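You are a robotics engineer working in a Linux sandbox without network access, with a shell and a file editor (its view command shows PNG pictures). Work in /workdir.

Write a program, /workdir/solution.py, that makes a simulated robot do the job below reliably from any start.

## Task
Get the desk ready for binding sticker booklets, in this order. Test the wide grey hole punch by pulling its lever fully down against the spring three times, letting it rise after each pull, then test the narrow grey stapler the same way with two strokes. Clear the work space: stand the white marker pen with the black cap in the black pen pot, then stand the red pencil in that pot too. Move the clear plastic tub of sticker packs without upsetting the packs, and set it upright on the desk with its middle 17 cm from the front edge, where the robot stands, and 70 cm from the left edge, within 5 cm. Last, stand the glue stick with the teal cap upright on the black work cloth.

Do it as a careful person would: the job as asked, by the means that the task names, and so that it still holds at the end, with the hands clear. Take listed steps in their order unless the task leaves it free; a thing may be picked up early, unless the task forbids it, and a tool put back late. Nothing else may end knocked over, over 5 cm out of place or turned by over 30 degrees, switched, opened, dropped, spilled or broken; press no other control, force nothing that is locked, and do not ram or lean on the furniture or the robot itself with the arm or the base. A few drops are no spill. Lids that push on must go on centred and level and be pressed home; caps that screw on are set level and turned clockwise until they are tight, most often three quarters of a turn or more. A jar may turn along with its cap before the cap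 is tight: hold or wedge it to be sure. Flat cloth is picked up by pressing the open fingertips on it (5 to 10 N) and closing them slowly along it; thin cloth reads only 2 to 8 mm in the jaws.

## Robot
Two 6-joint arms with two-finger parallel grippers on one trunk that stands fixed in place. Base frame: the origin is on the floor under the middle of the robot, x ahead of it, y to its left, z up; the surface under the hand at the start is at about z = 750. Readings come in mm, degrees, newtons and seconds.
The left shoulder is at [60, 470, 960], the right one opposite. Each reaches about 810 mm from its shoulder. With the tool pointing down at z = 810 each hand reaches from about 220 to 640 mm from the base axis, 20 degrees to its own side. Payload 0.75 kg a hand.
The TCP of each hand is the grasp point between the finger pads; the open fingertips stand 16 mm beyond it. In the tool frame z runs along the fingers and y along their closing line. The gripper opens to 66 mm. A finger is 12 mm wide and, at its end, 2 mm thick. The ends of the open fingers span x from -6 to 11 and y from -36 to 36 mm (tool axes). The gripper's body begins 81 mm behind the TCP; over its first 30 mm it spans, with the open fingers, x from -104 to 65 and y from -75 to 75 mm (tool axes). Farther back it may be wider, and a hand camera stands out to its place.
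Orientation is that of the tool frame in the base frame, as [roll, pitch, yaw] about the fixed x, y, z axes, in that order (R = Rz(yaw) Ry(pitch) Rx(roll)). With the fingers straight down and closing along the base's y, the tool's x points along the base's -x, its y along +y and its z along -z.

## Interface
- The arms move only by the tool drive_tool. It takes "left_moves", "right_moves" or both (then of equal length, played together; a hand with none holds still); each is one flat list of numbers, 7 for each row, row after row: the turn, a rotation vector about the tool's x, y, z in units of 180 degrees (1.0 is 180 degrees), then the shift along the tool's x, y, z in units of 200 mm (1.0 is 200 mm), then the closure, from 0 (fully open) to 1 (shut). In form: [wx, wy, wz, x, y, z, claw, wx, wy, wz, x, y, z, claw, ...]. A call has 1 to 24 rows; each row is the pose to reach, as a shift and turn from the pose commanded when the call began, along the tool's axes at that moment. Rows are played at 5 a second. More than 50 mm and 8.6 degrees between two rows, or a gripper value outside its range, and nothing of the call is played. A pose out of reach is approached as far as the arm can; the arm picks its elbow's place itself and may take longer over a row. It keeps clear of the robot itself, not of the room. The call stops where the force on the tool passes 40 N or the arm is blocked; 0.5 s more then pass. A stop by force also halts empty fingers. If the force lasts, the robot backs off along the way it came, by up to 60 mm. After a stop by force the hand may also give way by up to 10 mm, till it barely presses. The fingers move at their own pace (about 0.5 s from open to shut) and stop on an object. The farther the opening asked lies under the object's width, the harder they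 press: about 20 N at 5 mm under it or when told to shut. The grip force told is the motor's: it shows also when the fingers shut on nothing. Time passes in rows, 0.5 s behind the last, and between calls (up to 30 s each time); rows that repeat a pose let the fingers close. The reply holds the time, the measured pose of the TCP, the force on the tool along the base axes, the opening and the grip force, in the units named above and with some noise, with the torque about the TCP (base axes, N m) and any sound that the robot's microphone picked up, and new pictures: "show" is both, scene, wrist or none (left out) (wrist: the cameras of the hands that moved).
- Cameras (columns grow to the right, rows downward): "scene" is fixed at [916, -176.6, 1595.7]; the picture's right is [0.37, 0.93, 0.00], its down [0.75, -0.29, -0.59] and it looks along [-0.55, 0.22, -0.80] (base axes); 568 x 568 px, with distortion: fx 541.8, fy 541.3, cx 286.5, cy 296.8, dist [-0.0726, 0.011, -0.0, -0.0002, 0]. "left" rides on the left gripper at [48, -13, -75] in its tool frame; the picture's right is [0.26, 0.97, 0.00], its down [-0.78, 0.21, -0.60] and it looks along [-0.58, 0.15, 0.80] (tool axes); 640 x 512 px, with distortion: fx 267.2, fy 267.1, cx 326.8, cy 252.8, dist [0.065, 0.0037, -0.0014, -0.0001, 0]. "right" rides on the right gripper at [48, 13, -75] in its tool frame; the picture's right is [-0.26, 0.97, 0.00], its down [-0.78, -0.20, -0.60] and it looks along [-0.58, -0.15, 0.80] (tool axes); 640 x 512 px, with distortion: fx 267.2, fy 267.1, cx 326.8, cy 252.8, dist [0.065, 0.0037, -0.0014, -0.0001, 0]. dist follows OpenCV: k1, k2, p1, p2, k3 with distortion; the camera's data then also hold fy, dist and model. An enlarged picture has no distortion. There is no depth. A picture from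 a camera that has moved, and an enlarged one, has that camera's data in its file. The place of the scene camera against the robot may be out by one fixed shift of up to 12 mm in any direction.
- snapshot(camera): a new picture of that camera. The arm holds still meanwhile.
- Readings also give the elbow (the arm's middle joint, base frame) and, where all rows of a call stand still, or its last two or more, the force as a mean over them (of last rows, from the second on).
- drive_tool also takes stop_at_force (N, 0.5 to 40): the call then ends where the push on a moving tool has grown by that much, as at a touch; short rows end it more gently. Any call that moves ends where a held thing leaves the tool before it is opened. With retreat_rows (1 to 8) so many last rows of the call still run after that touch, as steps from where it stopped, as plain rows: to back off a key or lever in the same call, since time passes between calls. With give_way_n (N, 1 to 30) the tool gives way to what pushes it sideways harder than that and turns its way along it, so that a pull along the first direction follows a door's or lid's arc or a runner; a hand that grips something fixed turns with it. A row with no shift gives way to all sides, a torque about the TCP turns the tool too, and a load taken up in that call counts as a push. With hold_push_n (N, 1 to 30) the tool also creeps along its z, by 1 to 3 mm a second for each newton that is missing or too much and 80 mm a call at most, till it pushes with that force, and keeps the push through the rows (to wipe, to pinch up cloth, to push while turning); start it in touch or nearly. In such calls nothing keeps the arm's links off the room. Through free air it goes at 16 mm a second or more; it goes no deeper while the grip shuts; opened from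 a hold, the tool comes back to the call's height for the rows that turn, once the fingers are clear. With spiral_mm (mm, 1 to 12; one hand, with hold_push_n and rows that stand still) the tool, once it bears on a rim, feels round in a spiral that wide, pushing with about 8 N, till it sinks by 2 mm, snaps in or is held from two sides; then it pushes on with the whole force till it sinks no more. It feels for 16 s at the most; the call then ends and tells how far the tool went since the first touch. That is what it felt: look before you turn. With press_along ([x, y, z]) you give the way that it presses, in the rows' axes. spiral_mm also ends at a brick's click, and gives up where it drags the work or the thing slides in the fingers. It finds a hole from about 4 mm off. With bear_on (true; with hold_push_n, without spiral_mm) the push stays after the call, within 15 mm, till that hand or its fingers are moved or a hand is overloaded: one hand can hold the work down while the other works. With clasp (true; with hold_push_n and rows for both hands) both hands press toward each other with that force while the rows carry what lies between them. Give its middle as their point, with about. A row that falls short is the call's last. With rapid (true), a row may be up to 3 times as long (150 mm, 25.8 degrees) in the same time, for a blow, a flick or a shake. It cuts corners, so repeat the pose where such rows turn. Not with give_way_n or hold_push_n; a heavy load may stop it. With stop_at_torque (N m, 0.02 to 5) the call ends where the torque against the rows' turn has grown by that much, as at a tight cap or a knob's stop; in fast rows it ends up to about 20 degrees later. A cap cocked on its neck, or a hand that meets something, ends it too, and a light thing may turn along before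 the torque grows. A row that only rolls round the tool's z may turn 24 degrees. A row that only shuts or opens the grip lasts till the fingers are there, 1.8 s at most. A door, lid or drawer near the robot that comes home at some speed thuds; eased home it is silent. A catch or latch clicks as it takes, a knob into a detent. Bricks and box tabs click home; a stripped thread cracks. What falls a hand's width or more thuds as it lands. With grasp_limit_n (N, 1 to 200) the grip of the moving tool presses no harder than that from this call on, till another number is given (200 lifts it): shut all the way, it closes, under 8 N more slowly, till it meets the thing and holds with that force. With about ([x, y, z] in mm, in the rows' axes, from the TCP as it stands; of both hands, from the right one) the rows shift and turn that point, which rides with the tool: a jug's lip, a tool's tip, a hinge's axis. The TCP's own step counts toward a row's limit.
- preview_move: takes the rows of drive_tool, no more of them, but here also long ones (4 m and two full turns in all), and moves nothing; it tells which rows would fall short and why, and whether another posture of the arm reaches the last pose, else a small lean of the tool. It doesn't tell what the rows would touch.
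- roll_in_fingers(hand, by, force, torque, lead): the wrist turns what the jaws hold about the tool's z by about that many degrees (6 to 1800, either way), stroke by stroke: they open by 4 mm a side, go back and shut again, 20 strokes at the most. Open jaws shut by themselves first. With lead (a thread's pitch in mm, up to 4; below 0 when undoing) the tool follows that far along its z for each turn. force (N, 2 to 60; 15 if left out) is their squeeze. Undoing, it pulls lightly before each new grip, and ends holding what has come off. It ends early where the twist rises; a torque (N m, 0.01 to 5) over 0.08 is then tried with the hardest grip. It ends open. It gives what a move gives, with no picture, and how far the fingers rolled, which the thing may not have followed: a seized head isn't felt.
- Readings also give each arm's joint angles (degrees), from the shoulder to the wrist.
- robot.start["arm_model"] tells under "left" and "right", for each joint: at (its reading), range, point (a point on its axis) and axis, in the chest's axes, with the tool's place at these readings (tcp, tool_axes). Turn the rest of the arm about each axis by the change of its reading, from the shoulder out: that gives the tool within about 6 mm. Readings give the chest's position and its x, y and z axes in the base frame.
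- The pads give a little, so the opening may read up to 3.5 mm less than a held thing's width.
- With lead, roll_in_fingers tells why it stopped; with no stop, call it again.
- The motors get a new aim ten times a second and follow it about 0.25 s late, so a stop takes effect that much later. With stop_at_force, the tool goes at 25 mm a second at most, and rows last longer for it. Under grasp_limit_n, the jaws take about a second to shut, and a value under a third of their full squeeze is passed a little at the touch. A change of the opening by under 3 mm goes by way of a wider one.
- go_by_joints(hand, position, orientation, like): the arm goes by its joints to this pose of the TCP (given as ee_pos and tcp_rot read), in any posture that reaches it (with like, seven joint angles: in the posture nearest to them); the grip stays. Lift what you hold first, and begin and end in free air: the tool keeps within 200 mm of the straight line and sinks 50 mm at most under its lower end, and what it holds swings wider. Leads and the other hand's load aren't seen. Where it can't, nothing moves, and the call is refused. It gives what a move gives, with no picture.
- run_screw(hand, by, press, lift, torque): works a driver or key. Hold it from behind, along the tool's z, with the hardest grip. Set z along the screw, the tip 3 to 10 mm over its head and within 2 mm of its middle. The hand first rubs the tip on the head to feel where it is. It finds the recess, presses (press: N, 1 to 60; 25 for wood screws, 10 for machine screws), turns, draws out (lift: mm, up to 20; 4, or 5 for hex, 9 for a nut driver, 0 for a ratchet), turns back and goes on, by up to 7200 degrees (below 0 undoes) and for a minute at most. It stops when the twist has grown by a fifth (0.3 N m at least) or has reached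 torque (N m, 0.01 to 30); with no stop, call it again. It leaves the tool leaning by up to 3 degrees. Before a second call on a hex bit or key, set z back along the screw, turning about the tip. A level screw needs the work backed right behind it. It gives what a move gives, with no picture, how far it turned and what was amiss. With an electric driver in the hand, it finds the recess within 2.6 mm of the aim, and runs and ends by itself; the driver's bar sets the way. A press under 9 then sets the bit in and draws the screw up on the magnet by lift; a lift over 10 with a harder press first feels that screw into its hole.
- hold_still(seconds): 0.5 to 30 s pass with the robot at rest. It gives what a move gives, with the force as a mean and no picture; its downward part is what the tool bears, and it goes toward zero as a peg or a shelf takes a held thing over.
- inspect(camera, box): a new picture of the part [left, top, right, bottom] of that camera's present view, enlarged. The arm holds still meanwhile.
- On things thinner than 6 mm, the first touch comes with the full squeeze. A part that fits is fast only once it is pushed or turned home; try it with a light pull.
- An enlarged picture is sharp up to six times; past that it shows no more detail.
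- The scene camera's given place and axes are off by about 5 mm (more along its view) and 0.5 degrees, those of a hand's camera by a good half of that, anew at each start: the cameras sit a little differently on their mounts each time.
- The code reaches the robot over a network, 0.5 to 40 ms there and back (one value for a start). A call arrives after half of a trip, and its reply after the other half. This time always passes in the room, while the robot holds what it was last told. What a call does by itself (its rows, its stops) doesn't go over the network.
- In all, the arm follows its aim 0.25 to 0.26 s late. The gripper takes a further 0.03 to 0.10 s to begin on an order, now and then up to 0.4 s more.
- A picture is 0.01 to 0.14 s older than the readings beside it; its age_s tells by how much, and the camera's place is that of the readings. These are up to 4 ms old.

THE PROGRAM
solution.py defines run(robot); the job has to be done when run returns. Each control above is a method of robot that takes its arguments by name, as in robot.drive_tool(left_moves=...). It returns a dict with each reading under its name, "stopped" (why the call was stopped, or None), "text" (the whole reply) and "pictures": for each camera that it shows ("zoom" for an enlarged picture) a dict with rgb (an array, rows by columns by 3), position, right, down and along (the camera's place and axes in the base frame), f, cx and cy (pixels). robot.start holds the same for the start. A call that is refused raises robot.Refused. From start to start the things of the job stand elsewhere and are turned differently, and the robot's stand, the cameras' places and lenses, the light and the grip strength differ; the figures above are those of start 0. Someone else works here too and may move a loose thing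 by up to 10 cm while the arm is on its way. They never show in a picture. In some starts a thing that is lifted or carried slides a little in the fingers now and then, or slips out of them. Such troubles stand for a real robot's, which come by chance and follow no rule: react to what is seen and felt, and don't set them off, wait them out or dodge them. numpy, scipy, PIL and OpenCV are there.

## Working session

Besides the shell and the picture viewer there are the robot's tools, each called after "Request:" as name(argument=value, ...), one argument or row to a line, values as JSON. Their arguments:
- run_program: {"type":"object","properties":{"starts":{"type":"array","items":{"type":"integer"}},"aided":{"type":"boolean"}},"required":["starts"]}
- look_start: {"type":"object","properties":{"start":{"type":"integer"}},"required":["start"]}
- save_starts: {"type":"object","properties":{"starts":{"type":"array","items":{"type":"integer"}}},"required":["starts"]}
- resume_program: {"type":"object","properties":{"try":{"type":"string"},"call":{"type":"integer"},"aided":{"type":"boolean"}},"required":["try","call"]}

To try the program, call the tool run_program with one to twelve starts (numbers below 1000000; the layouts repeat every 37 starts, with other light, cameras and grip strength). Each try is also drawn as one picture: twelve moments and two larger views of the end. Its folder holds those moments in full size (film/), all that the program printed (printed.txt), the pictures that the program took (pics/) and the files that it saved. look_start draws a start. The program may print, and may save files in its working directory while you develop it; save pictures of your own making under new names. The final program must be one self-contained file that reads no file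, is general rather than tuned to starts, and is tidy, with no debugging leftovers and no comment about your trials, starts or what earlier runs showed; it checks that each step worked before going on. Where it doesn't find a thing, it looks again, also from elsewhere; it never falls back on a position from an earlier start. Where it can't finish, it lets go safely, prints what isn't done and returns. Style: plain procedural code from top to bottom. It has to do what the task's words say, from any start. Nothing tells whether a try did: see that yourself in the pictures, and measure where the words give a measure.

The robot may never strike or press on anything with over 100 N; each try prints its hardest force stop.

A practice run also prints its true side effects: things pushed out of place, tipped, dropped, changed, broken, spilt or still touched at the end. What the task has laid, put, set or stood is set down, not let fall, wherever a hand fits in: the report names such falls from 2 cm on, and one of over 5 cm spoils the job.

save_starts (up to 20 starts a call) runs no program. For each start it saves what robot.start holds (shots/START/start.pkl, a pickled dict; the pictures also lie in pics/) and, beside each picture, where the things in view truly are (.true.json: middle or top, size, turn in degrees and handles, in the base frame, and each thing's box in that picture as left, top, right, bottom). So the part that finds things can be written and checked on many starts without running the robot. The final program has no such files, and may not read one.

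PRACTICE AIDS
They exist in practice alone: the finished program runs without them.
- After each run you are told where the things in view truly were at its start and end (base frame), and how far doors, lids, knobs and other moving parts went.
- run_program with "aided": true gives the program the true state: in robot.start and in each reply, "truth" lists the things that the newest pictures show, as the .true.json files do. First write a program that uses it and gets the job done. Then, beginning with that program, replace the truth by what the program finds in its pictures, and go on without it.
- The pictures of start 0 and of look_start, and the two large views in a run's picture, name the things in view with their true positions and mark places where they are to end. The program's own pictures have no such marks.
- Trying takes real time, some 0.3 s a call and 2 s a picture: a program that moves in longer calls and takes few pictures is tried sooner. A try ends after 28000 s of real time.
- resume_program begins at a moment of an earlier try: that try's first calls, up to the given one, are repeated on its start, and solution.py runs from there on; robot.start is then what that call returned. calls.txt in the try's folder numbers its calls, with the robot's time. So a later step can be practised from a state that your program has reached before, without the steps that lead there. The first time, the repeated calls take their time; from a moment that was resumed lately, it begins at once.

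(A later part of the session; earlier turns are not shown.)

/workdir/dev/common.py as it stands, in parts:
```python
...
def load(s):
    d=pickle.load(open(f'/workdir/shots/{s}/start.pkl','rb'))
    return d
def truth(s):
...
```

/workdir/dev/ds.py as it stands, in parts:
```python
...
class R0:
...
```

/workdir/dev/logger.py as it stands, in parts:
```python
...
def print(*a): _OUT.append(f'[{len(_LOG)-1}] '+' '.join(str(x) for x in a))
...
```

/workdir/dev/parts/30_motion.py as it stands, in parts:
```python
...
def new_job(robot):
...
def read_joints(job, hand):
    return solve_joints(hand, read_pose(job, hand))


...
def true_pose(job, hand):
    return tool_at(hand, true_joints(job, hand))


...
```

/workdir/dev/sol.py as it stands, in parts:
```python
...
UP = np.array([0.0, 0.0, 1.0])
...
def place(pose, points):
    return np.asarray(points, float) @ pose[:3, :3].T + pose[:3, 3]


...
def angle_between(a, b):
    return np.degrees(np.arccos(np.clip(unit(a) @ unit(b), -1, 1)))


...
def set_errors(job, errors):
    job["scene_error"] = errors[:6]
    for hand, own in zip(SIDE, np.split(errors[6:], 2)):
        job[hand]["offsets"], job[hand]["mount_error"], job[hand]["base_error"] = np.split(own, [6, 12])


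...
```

```bash
cd /workdir/dev/parts; cat 80_tub.py 85_glue.py 90_run.py; cd ..; cat logger.py fast.py x6.py build.py ed.py | cut -c1-200 | head -120
```

```text
# ----------------------------------------------------------------------------------------------------- tub

# The packs lean away from the front wall, which leaves room to pinch that wall from above.
TUB_WALL, TUB_RIM, WALL_THICKNESS = 73.0, 66.0, 3.0
TUB_SHAPE = np.c_[outline(89, 53.5, 15, 6, 40), np.full(40, 6)]
TUB_SAG, PULL = 6.0, 95.0


def wall_grip(tub, along, fingers, side):
    """The tool pose astride the tub's front wall, with the fingers pointing this way."""
    across = side * unit(tub[:3, 1] - (tub[:3, 1] @ fingers) * fingers)
    return frame(place(tub, [along, TUB_WALL, TUB_RIM - 18]), np.c_[np.cross(across, fingers), across, fingers])


def wall_room(job, hand, pose, opening):
    """How far the hand stays from the other things, and its body from the top of the tub."""
    body = carry_balls(pose, HAND_BALLS)
    return min(min(room_at(job, hand, shifted(pose, rise * UP), opening, "tub") for rise in (0, 45)),
               (body[:, 2] - body[:, 3]).min() - DESK - TUB_RIM)


def pinches(job):
    """The grips by which the tub can be carried level, each as worth, hand and pose; the best comes first."""
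    tub, options = where(job, "tub"), []
    for hand in SIDE:
        for lean in range(-30, 31, 10):
            for side in (1, -1):
                fingers = unit(tub[:3, :3] @ np.tan(np.radians([lean, -TUB_SAG, -45])))
                pose = wall_grip(tub, 0, fingers, side)
                room = wall_room(job, hand, pose, 26)
                if room > 4 and ease(hand, pose) > 7:
                    options.append((min(room, 15) + min(ease(hand, pose), 20) - abs(lean) / 2, hand, pose))
    return sorted(options, key=lambda option: -option[0])


def pull_way(tub, pose):
    """A pull along the line through the tub's middle does not turn it."""
    return PULL * unit((pose[:3, 3] - tub[:3, 3]) * [1, 1, 0])


def plan_pull(job, name):
    """A leaning hand with its open fingers astride the front wall, from where it can draw the tub nearer."""
    tub, options = where(job, name), []
    for hand in SIDE:
        for along in range(-50, 51, 25):
            for lean in (25, 32, 39):
                for side in (1, -1):
                    fingers = pointing(heading(tub[:3, 3] - shoulder(hand)), lean, 0)[:, 2]
                    pose = shifted(wall_grip(tub, along, fingers, side), 2 * tub[:3, 1])
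                    way = pull_way(tub, pose)
                    room = min(wall_room(job, hand, shifted(pose, part * way), 40) for part in (0, 0.5, 1))
                    gap = min(block_gaps(carry_balls(shifted(tub, part * way), TUB_SHAPE), blocks_but(job, name)).min()
                              for part in (0.3, 0.6, 1))
                    reach = np.linalg.norm(place(tub, [0, TUB_WALL, 0]) + way - shoulder(hand))
                    if min(room, gap) > 4:
                        worth = min(room, 15) + min(gap, 25) + 2 * min(ease(hand, pose), 14) - (lean + reach) / 4
                        options.append((worth, hand, pose))
    if not options:
        raise RuntimeError("no hand gets at the tub")
    return max(options, key=lambda option: option[0])[1:]


def pull_nearer(job):
    hand, pose = approach(job, "tub", plan_pull, 70)
    way, back = pull_way(where(job, "tub"), pose), -50 * pose[:3, 2]
    set_fingers(job, hand, 40)
    if move(job, hand, shifted(pose, back), within=2.0) or move(job, hand, pose, step=6.0, learn=False) \
            or true_pose(job, hand)[2, 3] - pose[2, 3] > 8:
        raise RuntimeError("the fingers did not get over the tub's wall")
    move(job, hand, shifted(pose, way), step=7.0, learn=False)
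    drawn = (true_pose(job, hand)[:3, 3] - pose[:3, 3]) * [1, 1, 0]
    drawn -= 8 * unit(drawn)
    TRACE("pulled", drawn, true_pose(job, hand)[2, 3] - pose[2, 3], job["reading"]["stopped"], job["reading"][hand + "_ft_force"])
    note(job, "tub", shifted(where(job, "tub"), drawn))
    move(job, hand, shifted(pose, drawn), step=6.0, learn=False)
    move(job, hand, shifted(pose, drawn + back), step=10.0)


def plan_tub_way(job, hand, pose, height):
    """The tool poses that take the tub, raised by this much, between the things to its goal, or None.

    The cheapest way is sought on a grid of shifts and turns; nearness to a thing and a stretched arm cost extra.
    """
    tub, blocks = where(job, "tub"), blocks_but(job, "tub")
    middle, to_goal = tub[:3, 3], (job["tub_goal"] - tub[:3, 3])[:2]
    xs, ys = (10.0 * np.arange(min(far // 10, 0) - 8, max(far // 10, 0) + 9) for far in to_goal)
    turns, shifts = np.arange(-120, 121, 6), level_grid(xs, ys, 0)
    balls = np.r_[carry_balls(tub, TUB_SHAPE), carry_balls(pose, np.r_[finger_balls(10)[2:7:2], finger_balls(10)[9::2], HAND_BALLS])]

    def turned(turn):
        return frame(middle, turn_z(turn)) @ frame(-middle)

    def gaps_at(turn, offsets):
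        moved = carry_balls(turned(turn), balls) + np.pad(offsets.reshape(-1, 1, 3), ((0, 0), (0, 0), (0, 1)))
        return block_gaps(moved.reshape(-1, 4), blocks).reshape(*offsets.shape[:-1], -1).min(-1)

    def crowding(gaps):
        return (np.maximum(28 - gaps, 0) / 3) ** 2 + 1e3 * (gaps < 3)

    gaps = np.stack([gaps_at(turn, shifts + height * UP) for turn in turns], -1)
    wrists = np.array([place(turned(turn) @ pose, [0, 0, -HAND_LENGTH]) for turn in turns])
    reach = np.linalg.norm(shifts[:, :, None] + wrists - shoulder(hand), axis=-1)
    extra = crowding(gaps) + np.maximum(np.abs(reach - 360) - 165, 0) ** 2 / 10
    off = np.linalg.norm(shifts[..., :2] - to_goal, axis=-1)
    ends, near = np.full(gaps.shape, 1e9), off < 30
    ends[near] = off[near, None] ** 2 / 2 + 8 * crowding(np.stack([gaps_at(turn, shifts[near]) for turn in turns], -1))
    steps = 10 * np.linalg.norm(np.indices((3, 3, 3)) - 1, axis=0)
    cost = ends
    for _ in range(110):
        cost = np.minimum(cost, grey_erosion(cost, structure=-steps, mode="nearest") + extra)
    nodes = [(int(np.abs(xs).argmin()), int(np.abs(ys).argmin()), len(turns) // 2)]
    padded = np.pad(cost, 1, constant_values=1e9)
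    while cost[nodes[-1]] < ends[nodes[-1]]:
        around = padded[tuple(slice(k, k + 3) for k in nodes[-1])] + steps
        around[1, 1, 1] = np.inf
        nodes.append(tuple(np.add(nodes[-1], np.unravel_index(around.argmin(), around.shape)) - 1))
    TRACE("way", hand, height, len(nodes), round(cost[nodes[0]]), "gap", round(min(gaps[node] for node in nodes)), "end", off[nodes[-1][:2]], turns[nodes[-1][2]], "reach", round(max(reach[node] for node in nodes)))
    if min(gaps[node] for node in nodes[3:] + nodes[-1:]) < 6 or ends[nodes[-1]] > 2e3:
        return None
    stations = np.array([[xs[i], ys[j], turns[k]] for i, j, k in nodes[:1] * 2 + nodes + nodes[-1:] * 2])
    return [shifted(turned(turn) @ pose, [x, y, height]) for x, y, turn in uniform_filter1d(stations, 5, axis=0, mode="nearest")]


def plan_carry(job):
    """A pinch, a height and a way for the tub: just over the desk if it fits through there, else over the stapler."""
    for height in (20, 80):
        for _, hand, pose in pinches(job)[:4]:
            way = plan_tub_way(job, hand, pose, height)
            if way is not None and straight_way(hand, way) is not None:
                return hand, pose, height, way
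    raise RuntimeError("there is no way for the tub")


def carry_tub(job):
    approach(job, "tub", lambda job, name: (pinches(job) or [(0, *plan_pull(job, name))])[0][1:], 70)
    hand, pose, height, way = plan_carry(job)
    park(job, OTHER[hand])
    travel(job, hand, shifted(pose, 70 * UP))
    take(job, "tub", hand, pose, WALL_THICKNESS, 26, TUB_SHAPE, clear=44)
    check_grip(job, move(job, hand, way[0], within=3.0, step=5.0))
    zoom(job, "scene", held_pose(job)[:3, 3], 200); TRUE(job, "sticker tub")
    for part in np.array_split(np.array(way), len(way) // 14 + 1):
        check_grip(job, follow(job, hand, straight_way(hand, [true_pose(job, hand), *part]) or [], learn=True))
        job["tub_front"] = held_pose(job)[:3, 1]
        zoom(job, "scene", held_pose(job)[:3, 3], 200); TRACE("carry", difference(part[-1], true_pose(job, hand)), held_pose(job)[:3, 3], heading(held_pose(job)[:2, 0]), opening_of(job, hand)); TRUE(job, "sticker tub")
    set_down(job, shifted(way[-1], -height * UP))


def tub_at_goal(job):
    """Look whether the tub stands upright at its goal, with room to spare for the error of the measure."""
    park(job, *SIDE)
    look(job, "scene")
    views = [zoom(job, "scene", where(job, "tub")[:3, 3], 240)] if "tub" in job["things"] else [None]
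    if views[0] is None or not spot(job, "tub", views):
        find_again(job, "tub")
    TRACE("off", where(job, "tub")[:3, 3] - job["tub_goal"]); TRUE(job, "sticker tub")
    return np.linalg.norm((where(job, "tub")[:3, 3] - job["tub_goal"])[:2]) < 33


def move_tub(job):
    if tub_at_goal(job):
        return
    for _ in range(2):
        if not pinches(job):
            pull_nearer(job)
    carry_tub(job)
    if not tub_at_goal(job):
        raise RuntimeError("the tub does not stand at its goal")


# ---------------------------------------------------------------------------------------------- glue stick

CLOTH_XS, CLOTH_YS = np.arange(200, 850, 5.0), np.arange(-800, 801, 5.0)


def cloth_margins(job, views):
    """How far each spot of the desk lies inside the largest black patch, which is the bare part of the cloth."""
    dark = gather(views, "dark", level_grid(CLOTH_XS, CLOTH_YS, DESK + 2))[0]
    black = cv2.morphologyEx(np.uint8(dark > 0.5), cv2.MORPH_CLOSE, np.ones((3, 3)))
    margins = 5 * cv2.distanceTransform(np.pad(black, 1), cv2.DIST_L2, 5)[1:-1, 1:-1]
    patches = cv2.connectedComponents(np.uint8(margins > 10))[1]
    return margins * (patches == patches.flat[margins.argmax()])


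def find_cloth(job):
    park(job, *SIDE)
    margins = cloth_margins(job, [look(job, "scene")])
    if margins.max() < 45:
        margins = cloth_margins(job, look_round(job, 15))
    if margins.max() < 45:
        raise RuntimeError("the work cloth was not found")
    return margins


def cloth_spot(job, hand, margins):
    """A spot well inside the cloth, clear of the things and within easy reach."""
    spots = level_grid(CLOTH_XS, CLOTH_YS, DESK)
    gaps = block_gaps(np.pad(spots.reshape(-1, 3), ((0, 0), (0, 1))), blocks_but(job, "glue stick")).reshape(margins.shape)
    reach = np.linalg.norm((spots - shoulder(hand))[..., :2], axis=-1)
    worth = np.minimum(np.minimum(margins, gaps - 20), 60) - reach / 20 - np.maximum(reach - 510, 0) / 2 - 1e3 * (margins < 25)
    return spots.reshape(-1, 3)[worth.argmax()]


def plan_top_grip(job, name, hand):
    """The hand's pose round the cap of the standing glue stick."""
    cap, options = place(where(job, name), [KINDS[name]["length"] / 2 - 22, 0, 0]), []
    for lean in (0, 15, 30):
        for roll in range(-180, 180, 15):
            pose = frame(cap, pointing(heading(cap - shoulder(hand)), lean, 0) @ turn_z(roll))
            room = min(room_at(job, hand, shifted(pose, rise * UP), 50, name) for rise in (0, 60))
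            across = abs(np.sin(np.radians(roll))) * lean
            options.append((min(room, 25) + min(ease(hand, pose), 20) / 2 - lean / 3 - across - abs(roll) / 40, room, pose))
    _, room, pose = max(options, key=lambda option: option[0])
    if room < 0:
        raise RuntimeError(f"no hand gets at the {name}")
    return hand, pose


def take_glue(job, hand):
    """Take the glue stick by its cap, whether it stands or has fallen over."""
    name = "glue stick"

    def plan(job, name):
        if not stands(where(job, name)):
            raise RuntimeError(f"the {name} has fallen over")
        return plan_top_grip(job, name, hand)

    if stands(where(job, name)):
        _, pose = approach(job, name, plan, 75)
        take(job, name, hand, pose, 2 * KINDS[name]["radius"], 50, rod_shape(name), clear=50)
        job["grip"]["held"] = job["grip"]["held"].copy()
        job["grip"]["held"][1, 3], job["grip"]["end"] = 0, 1
        lift(job, 25)
    else:
        take_by_end(job, name, hand)


def plan_standing(job, foot):
    """The azimuth of the fingers at which the held glue stick is best stood on this spot."""
    hand, now, options = job["grip"]["hand"], true_pose(job, job["grip"]["hand"]), []
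    for azimuth in range(-180, 180, 10):
        pose = upright_over(job, foot, azimuth)
        room = min(room_at(job, hand, shifted(pose, rise * UP), 50) for rise in (0, 40))
        options.append((min(room, 25) + min(ease(hand, pose), 20) - np.linalg.norm(difference(now, pose)[0]) / 20, room, azimuth))
    _, room, azimuth = max(options)
    if room < 0:
        raise RuntimeError("the hand cannot get over the cloth")
    return azimuth


def glue_on_cloth(job, margins):
    """Look whether the glue stick stands upright, with the cloth all round it."""
    name = "glue stick"
    park(job, *SIDE)
    look(job, "scene")
    views = [zoom(job, "scene", where(job, name)[:3, 3], 190)] if name in job["things"] else [None]
    if views[0] is None or not spot(job, name, views):
        find_again(job, name)
    x, y = where(job, name)[:2, 3]
    TRUE(job, name)
    return stands(where(job, name)) and margins[np.abs(CLOTH_XS - x).argmin(), np.abs(CLOTH_YS - y).argmin()] > 20


def stand_glue(job):
    if "cloth" not in job:
        job["cloth"] = find_cloth(job)
    if glue_on_cloth(job, job["cloth"]):
        return
    hand = min(SIDE, key=lambda side: np.linalg.norm(shoulder(side) - where(job, "glue stick")[:3, 3]))
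    foot = cloth_spot(job, hand, job["cloth"])
    take_glue(job, hand)
    azimuth = plan_standing(job, foot)
    for _ in range(3):
        carry(job, upright_over(job, foot + 25 * UP, azimuth))
        measure_held(job, close_views(job, hand, foot + 70 * UP, 110))
        TRUE(job, "glue stick")
        if angle_between(tip_pose(job)[:3, 2], UP) < 5:
            break
    set_down(job, upright_over(job, foot + UP, azimuth))
    if not glue_on_cloth(job, job["cloth"]):
        raise RuntimeError("the glue stick does not stand on the cloth")


# ------------------------------------------------------------------------------------------------- the job

STEPS = [("finding the things", survey, ()),
         ("testing the hole punch", test_lever, ("hole punch", 3)),
         ("testing the stapler", test_lever, ("stapler", 2)),
         ("standing the marker in the pen pot", stand_in_pot, ("marker",)),
         ("standing the pencil in the pen pot", stand_in_pot, ("pencil",)),
         ("moving the tub", move_tub, ()),
         ("standing the glue stick on the cloth", stand_glue, ())]
ATTEMPTS = 6


def attempt(job, step, *arguments):
    """Carry out a step. True if it worked; otherwise say what went wrong."""
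    try:
        step(job, *arguments)
        return True
    except (RuntimeError, job["robot"].Refused) as trouble:
        print(f"Trouble: {trouble}.")
        return False


def run(robot):
    job = new_job(robot)
    for number, (_, step, arguments) in enumerate(STEPS):
        for _ in range(ATTEMPTS):
            if attempt(job, let_go) and attempt(job, refresh) and attempt(job, step, *arguments):
                break
        else:
            attempt(job, let_go)
            print("Not done: " + ", ".join(text for text, _, _ in STEPS[number:]) + ".")
            return
    attempt(job, let_go)
    print("All done.")


import pickle as _pickle, time as _time, traceback as _tb
_LOG=[]; _JOB={}
class _Robot:
    def __init__(s,r):
        s.r=r; s.start=r.start; s.Refused=r.Refused; s.note('start',{},r.start)
    def note(s,name,kw,r):
        d={k:v for k,v in r.items() if k!='pictures'}; d['pictures']={c:{k:v for k,v in p.items() if k!='rgb'} for c,p in r.get('pictures',{}).items()}
        d['call']=name; d['kw']=kw; d['n']=len(_LOG); d['stack']=[f.name for f in _tb.extract_stack()[:-2]][-7:]
        if 'job' in _JOB:
            j=_JOB['job']; d['aim']={h:j[h]['aim'].copy() for h in SIDE}
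        _LOG.append(d)
    def __getattr__(s,name):
        def f(**kw):
            r=getattr(s.r,name)(**kw); s.note(name,kw,r); return r
        return f
_print=print; _OUT=[]
def print(*a): _OUT.append(f'[{len(_LOG)-1}] '+' '.join(str(x) for x in a))
TRACE=print
def TRUE(job,*names):
    T=[e for e in _LOG if 'truth' in e]
    for t in (T[-1]['truth'] if T else []):
        if t['name'] in(names or ('marker pen','pencil')): print('   TRUE',t['name'],t.get('centre',t.get('top')),'yaw',t.get('yaw',''),'tilt',t.get('tilt',''),t.get('foot_top_z',''))
np.set_printoptions(precision=1,suppress=True,linewidth=200)
_new_job=new_job
def new_job(robot):
    _JOB['job']=_new_job(robot); return _JOB['job']
_run=run
def run(robot):
    try: _run(_Robot(robot))
    except Exception: print(_tb.format_exc()); _print('CRASH')
    finally:
        j=_JOB['job']; _LOG[0]['errors']=np.concatenate([j['scene_error']]+[j[h][k] for h in SIDE for k in('offsets','mount_error','base_error')])
        _pickle.dump(_LOG,open('log.pkl','wb')); open('out.txt','w').write('\n'.join(_OUT)+'\n')


_TAB={1006.7: ([-0.016, 0.919, 0.323, -0.594, 2.188, 3.666, -0.699, -0.373, 0.115, 3.06, -1.52, 1.221, 0.094, -0.037, -0.045, 0.056, -1.449, -4.693, -2.8, 1.406, -0.061, 0.043, -0.033, 0.488, -0.692, 
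_survey=survey
def survey(job):
    k=round(float(job['robot'].start['pictures']['scene']['position'][0]),1)
    if k not in _TAB: return _survey(job)
    e,T,g=_TAB[k]; set_errors(job,np.array(e)); job['tub_goal']=np.array(g)
    for n,p in T.items(): p=np.array(p); note(job,n,frame(p[:3,3],Rotation.from_matrix(p[:3,:3]).as_matrix()))
    b=where(job,'tub')@frame((0,-185,0)); job['keep_out']=[(*b[:2,3],heading(b[:2,0]),220,100,0,860)]
STEPS[0]=('s',survey,())


del STEPS[1:3]
import sys,glob
out=''.join(open(f).read() for f in sorted(glob.glob('/workdir/dev/parts/*.py')))
open('/workdir/dev/sol.py','w').write(out)
for f in sys.argv[1:]: out+=open('/workdir/dev/'+f).read()
open('/workdir/solution.py','w').write(out)
def sub(f,a,b):
    import glob
    p=glob.glob('/workdir/dev/parts/'+f+'*')[0]; s=open(p).read(); assert s.count(a)==1,(f,s.count(a),a); open(p,'w').write(s.replace(a,b))
```

```bash
cd /workdir; cat dev/o.sh dev/calls.py dev/pics.py dev/t9.py dev/t6.py dev/common.py | cut -c1-220; ls runs/010_start2 runs/010_start2/film | head -50; dev/o.sh runs/010_start2 | head -70 | cut -c1-220
```

```text
#!/bin/sh
# o.sh DIR [lo hi]
awk -v lo=${2:-0} -v hi=${3:-99999} '{n=substr($1,2)+0; if(n>=lo&&n<=hi) print}' /workdir/runs/$1/out.txt | grep -v "^\[[0-9]*\] pen \|TRUE p\|TRUE m" | sed 's/array(//g; s/np.float64//g; s/\])/]/g; s/  */ /g; s/\(\.[0-9
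from ds import *
import pickle
d,h,lo,hi=sys.argv[1],sys.argv[2],int(sys.argv[3]),int(sys.argv[4]); L=pickle.load(open(f'/workdir/runs/{d}/log.pkl','rb'))
job=new_job(R0(L[0])); set_errors(job,L[0]['errors'])
for e in L[lo:hi+1]:
    if 'left_ee_pos' in e:
        job['reading']=e; p=true_pose(job,h); nx=L[min(e['n']+1,len(L)-1)]
        tr=[(t['centre'],t.get('tilt')) for t in e.get('truth',[]) if t['name'] in sys.argv[5:]]
        print(e['n'],'%.1f'%e['clock'],'/'.join([s for s in e['stack'] if s not in('play','follow','run','attempt')][-2:]),p[:3,3],'aim',nx['aim'][h][:3,3]-e[h+'_ee_pos'],'j3',round(read_joints(job,h)[2]),'w',e[h+'_gripp
from common import *
import sys
d=sys.argv[1]; L=runlog(d); sc=float(sys.argv[2]); cols=int(sys.argv[3]); want=[]
for a in sys.argv[4:]:
    lo,_,hi=a.partition('-'); want+=range(int(lo),int(hi or lo)+1)
ims=[]
for e in L:
    if e['n'] in want:
        for c,p in e['pictures'].items():
            im=cv2.resize(p['rgb'],None,fx=sc,fy=sc,interpolation=cv2.INTER_AREA); cv2.putText(im,str(e['n']),(3,14),0,.5,(255,255,0),1); ims.append(im)
save('a.png',sheet(ims,cols))
from t6 import *
for s in range(37):
    job=layout(s); o='%2d'%s
    for n in('marker','pencil'):
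        g=best_end_grip(job,n,'left',where(job,n))
        if g: o+=' | %s %3.0f lean %2.0f x%+.0f end %+.0f'%(n[0],g[0],angle_between(g[1][:3,2],-UP),np.sign(g[1][2,0]),np.sign(place(np.linalg.inv(where(job,n)),g[1][:3,3])[0]))
        else:
            t=time.time()
            try: h,a,b=plan_relay(job,n,'left'); o+=' | %s relay %s %s -> %s %.1fs'%(n[0],h,a[:2,3],b[:2,3],time.time()-t)
            except RuntimeError: o+=' | FAIL'
        del job['things'][n]
    print(o)
from t2 import *
def layout(s):
    T={}
    for t in truth(s):
        if t.get('tilt',0)<20 and not(t['name']=='pen pot' and 'centre' in t): T.setdefault(t['name'],t)
    if 'pencil' not in T: T['pencil']={'centre':(247,360,754),'yaw':-66}
    if 'hole punch' not in T: T['hole punch']={'centre':np.add(T['hole punch lever']['centre'],[10,0,0]),'yaw':-90}
    if 'stapler' not in T: T['stapler']={'centre':T['stapler arm']['centre'],'yaw':-90}
    if 'sticker tub' not in T: T['sticker tub']={'centre':np.add(T['desk front strip']['top'],[364,27,0]),'yaw':-135}
    if 'pen pot' not in T: T['pen pot']={'top':{28:(546,254,754),33:(543,388,754),15:(580,350,754)}[s]}
    job=new_job(R0(load(s)))
    for n in NAMES:
        c,y=tpose(T,n); k=KINDS[n]; p=shifted(frame(k['rests'][0][:3,3],turn_z(y or 0)@k['rests'][0][:3,:3]),[c[0],c[1],0]); put(job,n,p)
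    d=T['desk front strip']['top']; job['goal']=np.array([d[0]-125+170,d[1]+200])
    return job
def put(job,n,p):
    f=KINDS[n]['footprint'] if p[2,0]<.5 else (0,0,13,97)
    job['things'][n]={'pose':p,'block':(*p[:2,3],heading(p[:2,0]),*f[:3],750+f[3])}
def options(job,name,hand='left'):
    k=KINDS[name]; rod=job['things'][name]['pose']; pot=job['things']['pen pot']['pose'][:3,3]; out=[]
    for end in(1,-1):
        inset=14 if name=='marker' else (18 if end==1 else 26)
        for lean,roll in((50,0),(45,0),(40,0),(35,0),(30,0),(20,0),(35,180),(30,180),(20,180)):
            R=pointing(heading(-end*rod[:2,0]),lean,roll); g=place(rod,[end*(k['length']/2-inset),0,0]); g[2]=751
            pose=frame(g-R@[6 if roll==0 else -6,0,16],R); q=reach_joints(hand,pose)
            if q is None or reach_joints(hand,shifted(pose,45*UP)) is None: continue
            b=arm_balls(hand,q,2*k['radius']+16); gap=min(block_gaps(b,blocks_but(job,name)).min(),(b[14:,2]-b[14:,3]).min()-750)
            n=0
            for az in range(-180,180,10):
                R2=pointing(az,90-lean,180-roll); p2=frame(pot+[0,0,k['length']],R2)
                if all(reach_joints(hand,shifted(p2,h*UP)) is not None for h in(0,90,180)): n+=1
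            out.append((end,lean,roll,round(gap),n))
    return out
if __name__=='__main__':
  for s in range(37):
    job=layout(s)
    for n in('marker','pencil'):
        o=[x for x in options(job,n) if x[3]>3 and x[4]>0]; best={}
        for x in o: best.setdefault((x[0],x[2]),x)
        print('%2d %s'%(s,n[0]),' '.join('e%+d %d/%d g%d n%d;'%x for x in best.values()),end=' ' if n=='marker' else '\n')
import pickle, json, numpy as np, cv2
def load(s):
    d=pickle.load(open(f'/workdir/shots/{s}/start.pkl','rb'))
    return d
def truth(s):
    out=[]
    seen=set()
    for c in ['scene','left','right']:
        try: t=json.load(open(f'/workdir/shots/{s}/pics/000_{c}.true.json'))['things']
        except Exception: continue
        for x in t:
            key=(x['name'],tuple(x.get('centre',x.get('top'))))
            if key not in seen:
                seen.add(key); out.append(x)
    return out
def save(name,rgb): cv2.imwrite('/workdir/viz/'+name,np.ascontiguousarray(rgb[...,::-1]))
def sheet(ims,cols):
    h=max(i.shape[0] for i in ims); w=max(i.shape[1] for i in ims)
    rows=(len(ims)+cols-1)//cols
    o=np.zeros((rows*h,cols*w,3),np.uint8)
    for k,i in enumerate(ims):
        o[k//cols*h:k//cols*h+i.shape[0],k%cols*w:k%cols*w+i.shape[1]]=i
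    return o
import glob,os
def runlog(d):
    L=pickle.load(open(f'/workdir/runs/{d}/log.pkl','rb'))
    files={c:sorted(glob.glob(f'/workdir/runs/{d}/pics/*_{c}.png'),key=lambda f:int(os.path.basename(f).split('_')[0])) for c in('left','right','scene','zoom')}
    for e in L:
        for c,p in e['pictures'].items():
            p['file']=files[c].pop(0); p['rgb']=np.ascontiguousarray(cv2.imread(p['file'])[...,::-1])
    return L
runs/010_start2:
calls.txt
film
film.png
log.pkl
out.txt
pics
printed.txt
solution.py

runs/010_start2/film:
00_0s.png
01_15s.png
02_40s.png
03_69s.png
04_94s.png
05_122s.png
06_146s.png
07_176s.png
08_197s.png
09_234s.png
10_248s.png
11_288s.pngawk: fatal: cannot open file `/workdir/runs/runs/010_start2/out.txt' for reading: No such file or directory
```

```bash
cd /workdir; cat runs/010_start2/out.txt | cut -c1-200 | head -90; cd dev; python3 -c "
from common import *
for s in (2,6):
  for t in truth(s):
    if 'pot' in t['name']: print(s,t)
" | cut -c1-330
```

```text
[11] fit ['pen pot'] [528.5 509.5 750. ] 0 [0.87, 0.25, 0.29, 0.87]
[11] pen yellow 303 0.56
[11] pen green 126 0.46
[11] pen blue 243 0.65
[11] pen red 180 0.65
[11] pen dark 6 0.47
[11] top red [  9.9  11.9 137.7] [  0.3  -3.3 -57.2] 1.14
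[17] fit ['marker'] [398.9 230.4 759. ] 52 [0.64, 0.51, 0.32, 0.64]
[23] take marker (array([-0.1, -0. , -0.1]), array([-1.4,  0.7, -1.3])) 15.4 [-14.5, 2.5, 8.5]
[24]    TRUE marker pen [395.0, 230.0, 795.0] yaw -129.0 tilt 9 [784.0, 806.0]
[24]    TRUE pencil [252.0, 437.0, 754.0] yaw -60.0 tilt 0 [750.0, 758.0]
[27] entry [-10  -6   0] room 7.1315424222388195 azimuth 72 drop 4 gap 1.135762094244221 99
[31] fit ['pen pot'] [528.5 509.  750. ] 0 [0.81, 0.68, 0.27, 0.81]
[31] held 0.57 (array([0. , 0.8, 6.8]), array([-0.6,  5.1, -1.7])) tip [515.2 503.4 944.8] axis [ 6.2 -2.6 56.9]
[34] held 0.64 (array([0. , 2. , 1.4]), array([-1.1,  0.4,  0.3])) tip [517.5 505.6 902.3] axis [ 1.  -2.  57.3]
[34] at [-1.   2.6 -0.7] [18.6, -4.7, 1.9]
[34]    TRUE marker pen [508.0, 502.0, 972.0] yaw -19.0 tilt 90 [903.0, 1040.0]
[34]    TRUE pencil [252.0, 437.0, 754.0] yaw -60.0 tilt 0 [750.0, 758.0]
[34]    TRUE pencil [506.0, 532.0, 839.0] yaw -55.0 tilt 83 [753.0, 925.0]
[34]    TRUE pencil [542.0, 478.0, 839.0] yaw 124.0 tilt 96 [753.0, 925.0]
[34]    TRUE marker pen [533.0, 519.0, 821.0] yaw -11.0 tilt 90 [754.0, 889.0]
[37] held 0.56 (array([-0.6, -4.1,  0.8]), array([ 4.8,  0.7, -3.5])) tip [517.5 495.1 853.7] axis [ 1.2  3.8 57.2]
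[37] at [-1.  -7.9  5.7] [0.3, -1.1, 5.0]
[37]    TRUE marker pen [508.0, 502.0, 918.0] yaw -26.0 tilt 89 [850.0, 987.0]
[37]    TRUE pencil [252.0, 437.0, 754.0] yaw -60.0 tilt 0 [750.0, 758.0]
[37]    TRUE pencil [506.0, 532.0, 839.0] yaw -55.0 tilt 83 [753.0, 925.0]
[37]    TRUE pencil [542.0, 478.0, 839.0] yaw 124.0 tilt 96 [753.0, 925.0]
[37]    TRUE marker pen [533.0, 519.0, 821.0] yaw -11.0 tilt 90 [754.0, 889.0]
[38] bottom [ 3.1 -2.7  9.9] [2.9, -0.7, 7.4]
[40]    TRUE marker pen [511.0, 504.0, 825.0] yaw -2.0 tilt 92 [756.0, 894.0]
[40]    TRUE pencil [252.0, 437.0, 754.0] yaw -60.0 tilt 0 [750.0, 758.0]
[40]    TRUE pencil [529.0, 477.0, 841.0] yaw 75.0 tilt 91 [755.0, 926.0]
[40]    TRUE pencil [502.0, 533.0, 840.0] yaw -53.0 tilt 83 [754.0, 926.0]
[40]    TRUE marker pen [528.0, 521.0, 823.0] yaw -15.0 tilt 92 [755.0, 890.0]
[47] fit ['pen pot'] [519.8 512.2 750. ] 0 [0.77, 0.58, 0.3, 0.77]
[47] pen yellow 354 0.2
[47] pen green 108 0.27
[47] pen blue 249 0.63
[47] pen red 171 0.42
[47] pen dark 333 0.25
[47] top red [-30.3   1.3 137.9] [  3.5   4.5 -57. ] 0.69
[47] top 1.0 [-24.9 -19.4 136.6] [  1.1   9.5 -56.5] 0.69
[47]    TRUE marker pen [504.0, 496.0, 821.0] yaw 27.0 tilt 101 [752.0, 890.0]
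[47]    TRUE pencil [252.0, 437.0, 754.0] yaw -60.0 tilt 0 [750.0, 758.0]
[47]    TRUE pencil [508.0, 534.0, 840.0] yaw -147.0 tilt 86 [754.0, 926.0]
[47]    TRUE marker pen [503.0, 521.0, 820.0] yaw -4.0 tilt 110 [752.0, 887.0]
[55] fit ['pencil'] [256.1 439.9 754. ] 120 [0.85, 0.7, 0.68, 0.85]
[60] take pencil (array([ 0.3,  0.2, -0.2]), array([ 1.2, -0.6, -0.6])) 5.8 [-4.6, 1.6, 11.1]
[61]    TRUE marker pen [504.0, 496.0, 821.0] yaw 27.0 tilt 101 [752.0, 890.0]
[61]    TRUE pencil [252.0, 438.0, 793.0] yaw -59.0 tilt 2 [789.0, 798.0]
[61]    TRUE marker pen [503.0, 521.0, 820.0] yaw -4.0 tilt 110 [752.0, 887.0]
[61]    TRUE pencil [508.0, 534.0, 840.0] yaw -147.0 tilt 86 [754.0, 926.0]
[61]    TRUE pencil [538.0, 500.0, 828.0] yaw -147.0 tilt 92 [753.0, 903.0]
[64] entry [6 8 0] room 20.87938109739616 azimuth 72 drop 4 gap 15.616818593552544 90
[68] fit ['pen pot'] [520.2 511.  750. ] 0 [0.71, 0.4, 0.27, 0.71]
[68] held 0.88 (array([ 0. , -0. , -0.5]), array([-2.2, -0.5,  0.3])) tip [525.5 520.1 946.8] axis [  0.4  -0.4 -57.3]
[72] held 0.91 (array([-0. , -0. , -0.2]), array([-0. , -0.2,  0. ])) tip [525.9 519.4 901.7] axis [ -0.    0.  -57.3]
[72] at [-0.3  0.4 -1.3] [4.2, 0.0, -4.4]
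[72]    TRUE marker pen [504.0, 496.0, 821.0] yaw 27.0 tilt 101 [752.0, 890.0]
[72]    TRUE pencil [522.0, 516.0, 987.0] yaw -47.0 tilt 90 [901.0, 1073.0]
[72]    TRUE pencil [508.0, 534.0, 840.0] yaw -147.0 tilt 86 [754.0, 926.0]
[72]    TRUE pencil [538.0, 500.0, 828.0] yaw -147.0 tilt 92 [753.0, 903.0]
[72]    TRUE marker pen [503.0, 521.0, 820.0] yaw -4.0 tilt 110 [752.0, 887.0]
[75] held 0.94 (array([-0. ,  0.6, -0.2]), array([0.6, 0.1, 0.9])) tip [526.9 517.5 847.6] axis [  0.2  -0.2 -57.3]
[75] at [ 0.7 -1.5 -0.4] [1.6, -1.2, 5.6]
[75]    TRUE marker pen [504.0, 496.0, 821.0] yaw 27.0 tilt 101 [752.0, 890.0]
[75]    TRUE pencil [523.0, 514.0, 934.0] yaw -78.0 tilt 90 [848.0, 1020.0]
[75]    TRUE pencil [508.0, 534.0, 840.0] yaw -147.0 tilt 86 [754.0, 926.0]
[75]    TRUE pencil [538.0, 500.0, 828.0] yaw -147.0 tilt 92 [753.0, 903.0]
[75]    TRUE marker pen [503.0, 521.0, 820.0] yaw -4.0 tilt 110 [752.0, 887.0]
[76] bottom [ 0.3 -2.7  8.1] [1.0, -1.0, 5.8]
[78]    TRUE marker pen [496.0, 494.0, 821.0] yaw 9.0 tilt 96 [752.0, 890.0]
[78]    TRUE pencil [522.0, 509.0, 844.0] yaw 66.0 tilt 86 [758.0, 930.0]
[78]    TRUE pencil [507.0, 537.0, 840.0] yaw -124.0 tilt 86 [754.0, 926.0]
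[78]    TRUE pencil [538.0, 500.0, 828.0] yaw -147.0 tilt 92 [753.0, 903.0]
[78]    TRUE marker pen [503.0, 522.0, 820.0] yaw -4.0 tilt 110 [752.0, 887.0]
[85] fit ['pen pot'] [519.6 512.2 750. ] 0 [0.8, 0.56, 0.23, 0.8]
[85] pen yellow 315 0.12
[85] pen green 102 0.28
[85] pen blue 309 0.27
[85] pen red 165 0.44
[85] pen dark 99 0.25
[85] top red [-28.9   3.1 137.7] [ -0.3   2.  -57.3] 0.71
[85] top 1.0 [-27.9 -14.4 136.8] [  6.1   1.7 -56.9] 0.8
[85]    TRUE marker pen [498.0, 495.0, 821.0] yaw 8.0 tilt 95 [753.0, 890.0]
[85]    TRUE pencil [521.0, 512.0, 840.0] yaw 85.0 tilt 85 [754.0, 926.0]
[85]    TRUE pencil [507.0, 537.0, 840.0] yaw -124.0 tilt 86 [754.0, 926.0]
[85]    TRUE marker pen [503.0, 522.0, 820.0] yaw -4.0 tilt 110 [752.0, 887.0]
[85] pencil top [  5.1   9.  148. ] 0.81
[90] fit ['tub'] [594.4 130.8 750. ] 45 [0.91, 0.43, 0.45, 0.91]
2 {'name': 'pen pot', 'top': [524.0, 505.0, 754.0], 'size': [55.0, 55.0], 'yaw': -117.0}
6 {'name': 'pen pot', 'top': [612.0, 134.0, 754.0], 'size': [55.0, 55.0], 'yaw': -88.0}
```

```bash
cd /workdir/dev; python3 pics.py 010_start2 0.62 4 10-11 33-34 36-37 39-40 && python3 -c "
import cv2; print(cv2.imread('/workdir/viz/a.png').shape)"
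```

```text
(704, 1588, 3)
```

View /workdir/viz/a.png

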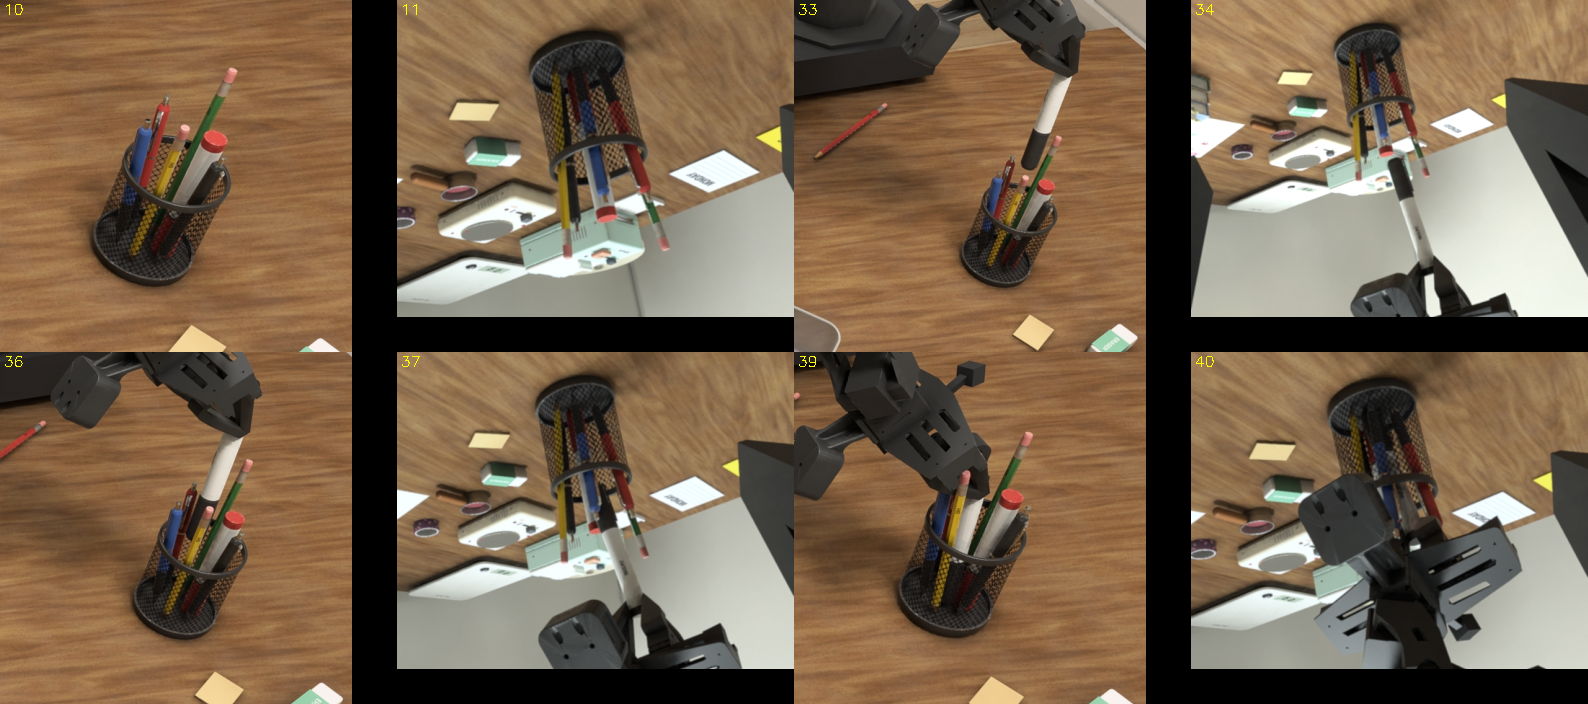

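```bash
cd /workdir; grep -h "take\|Trouble" runs/009*/out.txt runs/010*/out.txt runs/008*/out.txt | cut -c1-170; cd dev; grep -n "Trouble" ../runs/010_start31/out.txt | head -2; python3 - <<'E'
from ds import *
import pickle,glob
for d in sorted(glob.glob('/workdir/runs/00[89]*')+glob.glob('/workdir/runs/010*')):
    L=pickle.load(open(d+'/log.pkl','rb')); job=new_job(R0(L[0])); set_errors(job,L[0]['errors'])
    for e in L:
        if 'left_ee_pos' in e and 'take_rod' in e['stack'] and 'move' in e['stack'] and 'settle' not in e['stack'] and 'lift' not in e['stack']:
            h='left' if 'left_moves' in e['kw'] else 'right'
            job['reading']=e; p=true_pose(job,h); nx=L[e['n']+1]
            if 'set_fingers' not in nx['stack']: continue
            print(d[-11:],e['n'],'lean %.0f'%angle_between(p[:3,2],-UP),'xz %.2f'%p[2,0],'corner6 %.1f'%(place(p,[6*-np.sign(p[2,0]),0,16])[2]-750),'c11 %.1f'%(place(p,[11,0,16])[2]-750),'F',e[h+'_ft_force'],'lead',np.round(nx['aim'][h][:3,3]-e[h+'_ee_pos'],1),'then',nx[h+'_ft_force'],nx[h+'_gripper_width'],(nx['stopped'] or '')[:20], np.round(read_joints(job,h)))
E
```

```text
[22] take marker (array([-0.2, -0.2,  0.3]), array([-2.7,  1.8, -1.8])) 19.0 [-13.1, 3.3, 11.3]
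[64] take pencil (array([-0.2, -0.4, -0.1]), array([-2.5, -0.8, -5.3])) 6.6 [-9.5, 3.8, 15.7]
[124] take tub (array([0.1, 0.2, 0.3]), array([ 1.1, -0.4, -1.1])) 2.2 [-3.2, 2.4, 6.1]
[156] take glue stick (array([-0. , -0.1, -0. ]), array([ 0.8,  0.5, -0.6])) 23.6 [1.1, -0.3, 8.7]
[23] take marker (array([-0.1, -0. , -0.1]), array([-1.4,  0.7, -1.3])) 15.4 [-14.5, 2.5, 8.5]
[60] take pencil (array([ 0.3,  0.2, -0.2]), array([ 1.2, -0.6, -0.6])) 5.8 [-4.6, 1.6, 11.1]
[100] take tub (array([ 0.4, -0.1, -0.4]), array([-1. ,  1.5,  1. ])) 2.1 [9.3, -5.0, 7.3]
[132] take glue stick (array([-0.1,  0.1,  0.3]), array([-0.3, -0.2, -0.1])) 23.6 [-2.1, -4.5, 6.2]
[22] take marker (array([ 0. , -0.2, -0.2]), array([-2.6,  0.6, -2. ])) 16.0 [-11.2, 0.7, 11.4]
[60] take pencil (array([-0.5, -0.5, -0.4]), array([-4.8,  1.9, -5.1])) 22.6 [0.6, -0.8, -0.2]
[60] Trouble: the pencil is not in the fingers.
[75] take pencil (array([-0.2, -0.3, -0.2]), array([-5. ,  1.2, -4.9])) 22.6 [1.5, -2.7, -3.3]
[75] Trouble: the pencil is not in the fingers.
[90] take pencil (array([ 0.1, -0.6,  0.1]), array([-6.3,  1.1, -3.6])) 17.1 [4.7, -1.5, -2.4]
[90] Trouble: the pencil is not in the fingers.
[105] take pencil (array([-0.1, -1. , -0.3]), array([-5.1,  0.1, -4.8])) 14.9 [-1.6, -1.6, -1.1]
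[105] Trouble: the pencil is not in the fingers.
[119] take pencil (array([-0.1, -0.1,  0.6]), array([-4.9, -0.4, -5.1])) 22.9 [-0.8, -1.2, -0.6]
[119] Trouble: the pencil is not in the fingers.
[133] take pencil (array([-0.1, -0.8, -0.2]), array([-5. , -0. , -4.9])) 15.9 [1.6, -1.1, -1.6]
[133] Trouble: the pencil is not in the fingers.
[24] take marker (array([ 0.1, -0.2,  0. ]), array([-0.2, -2.2, -0.8])) 15.6 [-16.1, -14.7, 7.1]
[46] take marker (array([ 0. , -0.1,  0.5]), array([-1.3, -0.1, -1. ])) 19.3 [-9.1, 8.2, 7.6]
[95] take pencil (array([ 0. , -0.2,  0. ]), array([-0.3,  0.9, -2.1])) 6.1 [0.1, 1.7, 9.7]
[112] take pencil (array([-0.3, -0.7, -0.6]), array([-4.5,  2.1, -2. ])) 15.4 [0.7, -1.9, 0.0]
[112] Trouble: the pencil is not in the fingers.
[128] take pencil (array([-0.6, -0.4, -1.4]), array([-4.5,  3.8, -2. ])) 26.2 [-2.2, -0.1, 1.9]
[128] Trouble: the pencil is not in the fingers.
[145] take pencil (array([-0.4, -0.9, -0.8]), array([-3.8,  2.3, -2.5])) 19.4 [-0.3, 0.6, -0.3]
[145] Trouble: the pencil is not in the fingers.
[160] take pencil (array([ 0.4, -0.4,  0.5]), array([-4.2, -3.5, -2.2])) 5.5 [-9.5, 8.3, 16.0]
[215] take tub (array([ 0.2,  0.1, -0.2]), array([ 2.5, -3. ,  1.7])) 2.1 [-11.0, -11.5, 3.8]
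[224] Trouble: the hand was stopped with the tub.
[247] take tub (array([ 0.2, -0. , -0.2]), array([-1.1, -1.4,  1.6])) 2.1 [-5.0, -4.7, 5.0]
[265] Trouble: the tub is not in the fingers.
[285] take glue stick (array([-0.3, -0.1, -0.6]), array([-1.6,  1.2, -0.5])) 23.8 [-2.4, -1.2, 6.5]
[16] take marker (array([ 0.1, -0.3,  0.1]), array([-2. , -0.5, -0.4])) 15.5 [-6.1, 1.6, 9.2]
[51] take pencil (array([ 0.3,  0.1, -0.1]), array([ 0.2, -2.2, -1.2])) 0.0 [-6.3, 0.1, 12.8]
    take_by_end(job, name, hand)
  File "solution.py", line 1079, in take_by_end
    take_rod(job, name, hand, pose)
  File "solution.py", line 1062, in take_rod
    take(job, name, hand, pose, 2 * KINDS[name]["radius"], rod_opening(name), rod_shape(name))
  File "solution.py", line 945, in take
    take_by_end(job, name, hand)
  File "solution.py", line 1076, in take_by_end
50:[60] Trouble: the pencil is not in the fingers.
53:[75] Trouble: the pencil is not in the fingers.
/008_start2 15 lean 50 xz -0.77 corner6 2.4 c11 -1.5 F [-15.5, 4.0, 9.7] lead [ 1.3  2.1 -5.3] then [-6.1, 1.6, 9.2] 15.5  [   7.   49.   87.   47.   80. -141.]
/008_start2 50 lean 35 xz 0.57 corner6 -1.7 c11 8.1 F [-4.4, 1.4, 11.5] lead [-1.5  2.2 -5. ] then [-6.3, 0.1, 12.8] 0.0  [ 32.  29. 123. -13.  61. -13.]
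/010_start1 21 lean 50 xz -0.77 corner6 3.6 c11 -0.2 F [-13.5, 4.7, 13.9] lead [-0.4  1.2 -7.2] then [-13.1, 3.3, 11.3] 19.0  [  12.   41.  107.   69.   54. -140.]
/010_start1 63 lean 30 xz -0.51 corner6 2.9 c11 0.4 F [-15.3, 5.7, 16.7] lead [-0.3 -0.1 -8.9] then [-9.5, 3.8, 15.7] 6.6  [  14.   43.   89.    6.   79. -168.]
/010_start2 22 lean 50 xz -0.77 corner6 2.4 c11 -1.5 F [-12.5, 2.0, 9.2] lead [ 0.8  1.9 -5.7] then [-14.5, 2.5, 8.5] 15.4  [   7.   49.   86.   47.   80. -141.]
/010_start2 59 lean 35 xz 0.58 corner6 -1.7 c11 8.1 F [-7.3, 2.3, 9.1] lead [ 0.   1.8 -4.2] then [-4.6, 1.6, 11.1] 5.8  [ 31.  29. 123. -13.  61. -13.]
010_start31 21 lean 50 xz -0.77 corner6 3.8 c11 -0.1 F [-11.7, 3.5, 12.0] lead [ 0.   3.  -6.8] then [-11.2, 0.7, 11.4] 16.0  [   1.   36.  120.   77.   53. -148.]
010_start31 59 lean 46 xz -0.71 corner6 3.9 c11 0.3 F [-10.3, 5.7, 27.0] lead [ -0.9   3.8 -11. ] then [0.6, -0.8, -0.2] 22.6 stopped in row 1 (le [   6.   29.  132.   69.   51. -155.]
010_start31 74 lean 46 xz -0.71 corner6 4.4 c11 0.8 F [-13.9, 10.5, 26.1] lead [  2.7  -1.  -10. ] then [1.5, -2.7, -3.3] 22.6 stopped in row 1 (le [   6.   29.  132.   69.   51. -155.]
010_start31 89 lean 45 xz -0.71 corner6 4.1 c11 0.5 F [-16.8, 8.4, 24.3] lead [ 3.6 -0.4 -8.9] then [4.7, -1.5, -2.4] 17.1 stopped in row 1 (le [   7.   29.  132.   69.   51. -155.]
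010_start31 104 lean 46 xz -0.72 corner6 4.0 c11 0.4 F [-10.8, 6.0, 27.2] lead [  3.5   0.9 -10. ] then [-1.6, -1.6, -1.1] 14.9 stopped in row 1 (le [   6.   29.  132.   69.   52. -156.]
010_start31 118 lean 45 xz -0.71 corner6 4.1 c11 0.6 F [-8.3, 8.9, 27.8] lead [-0.5 -0.1 -9.6] then [-0.8, -1.2, -0.6] 22.9 stopped in row 1 (le [   6.   29.  131.   69.   51. -155.]
010_start31 132 lean 46 xz -0.71 corner6 3.8 c11 0.3 F [-15.2, 8.8, 31.9] lead [  2.5   0.8 -10.4] then [1.6, -1.1, -1.6] 15.9 stopped in row 1 (le [   6.   29.  133.   69.   51. -156.]
/010_start6 23 lean 0 xz -0.00 corner6 1.2 c11 1.2 F [-17.8, -18.6, 6.0] lead [-3.5  1.5 -5.4] then [-16.1, -14.7, 7.1] 15.6  [ 43.  56.  57.  -3.  70. 142.]
/010_start6 45 lean 50 xz -0.76 corner6 2.1 c11 -1.8 F [-12.9, 11.5, 7.4] lead [ 2.4  1.7 -6.2] then [-9.1, 8.2, 7.6] 19.3  [  41.   56.   70.   66.   41. -102.]
/010_start6 94 lean 0 xz -0.00 corner6 -1.0 c11 -1.0 F [-0.5, 1.8, 9.6] lead [-3.4  2.5 -9.2] then [0.1, 1.7, 9.7] 6.1  [55. 35. 98. -3. 49. -2.]
/010_start6 111 lean 40 xz -0.65 corner6 1.2 c11 -2.0 F [-6.2, 6.6, 13.8] lead [-0.2  2.6 -8.5] then [0.7, -1.9, 0.0] 15.4 stopped in row 1 (le [  67.   26.  136. -128.   29.  157.]
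/010_start6 127 lean 40 xz -0.65 corner6 1.4 c11 -1.8 F [-12.0, 11.4, 20.2] lead [ 0.1  0.4 -6.9] then [-2.2, -0.1, 1.9] 26.2 stopped in row 1 (le [  65.   25.  137. -132.   29.  159.]
/010_start6 144 lean 41 xz -0.65 corner6 1.4 c11 -1.9 F [-12.3, 13.0, 24.3] lead [-0.6  0.2 -7.9] then [-0.3, 0.6, -0.3] 19.4 stopped in row 1 (le [  65.   25.  137. -130.   30.  159.]
/010_start6 159 lean 40 xz -0.65 corner6 1.2 c11 -2.1 F [-13.3, 15.4, 20.9] lead [ 1.8  0.3 -5.9] then [-9.5, 8.3, 16.0] 5.5  [  64.   25.  138. -129.   30.  158.]
```

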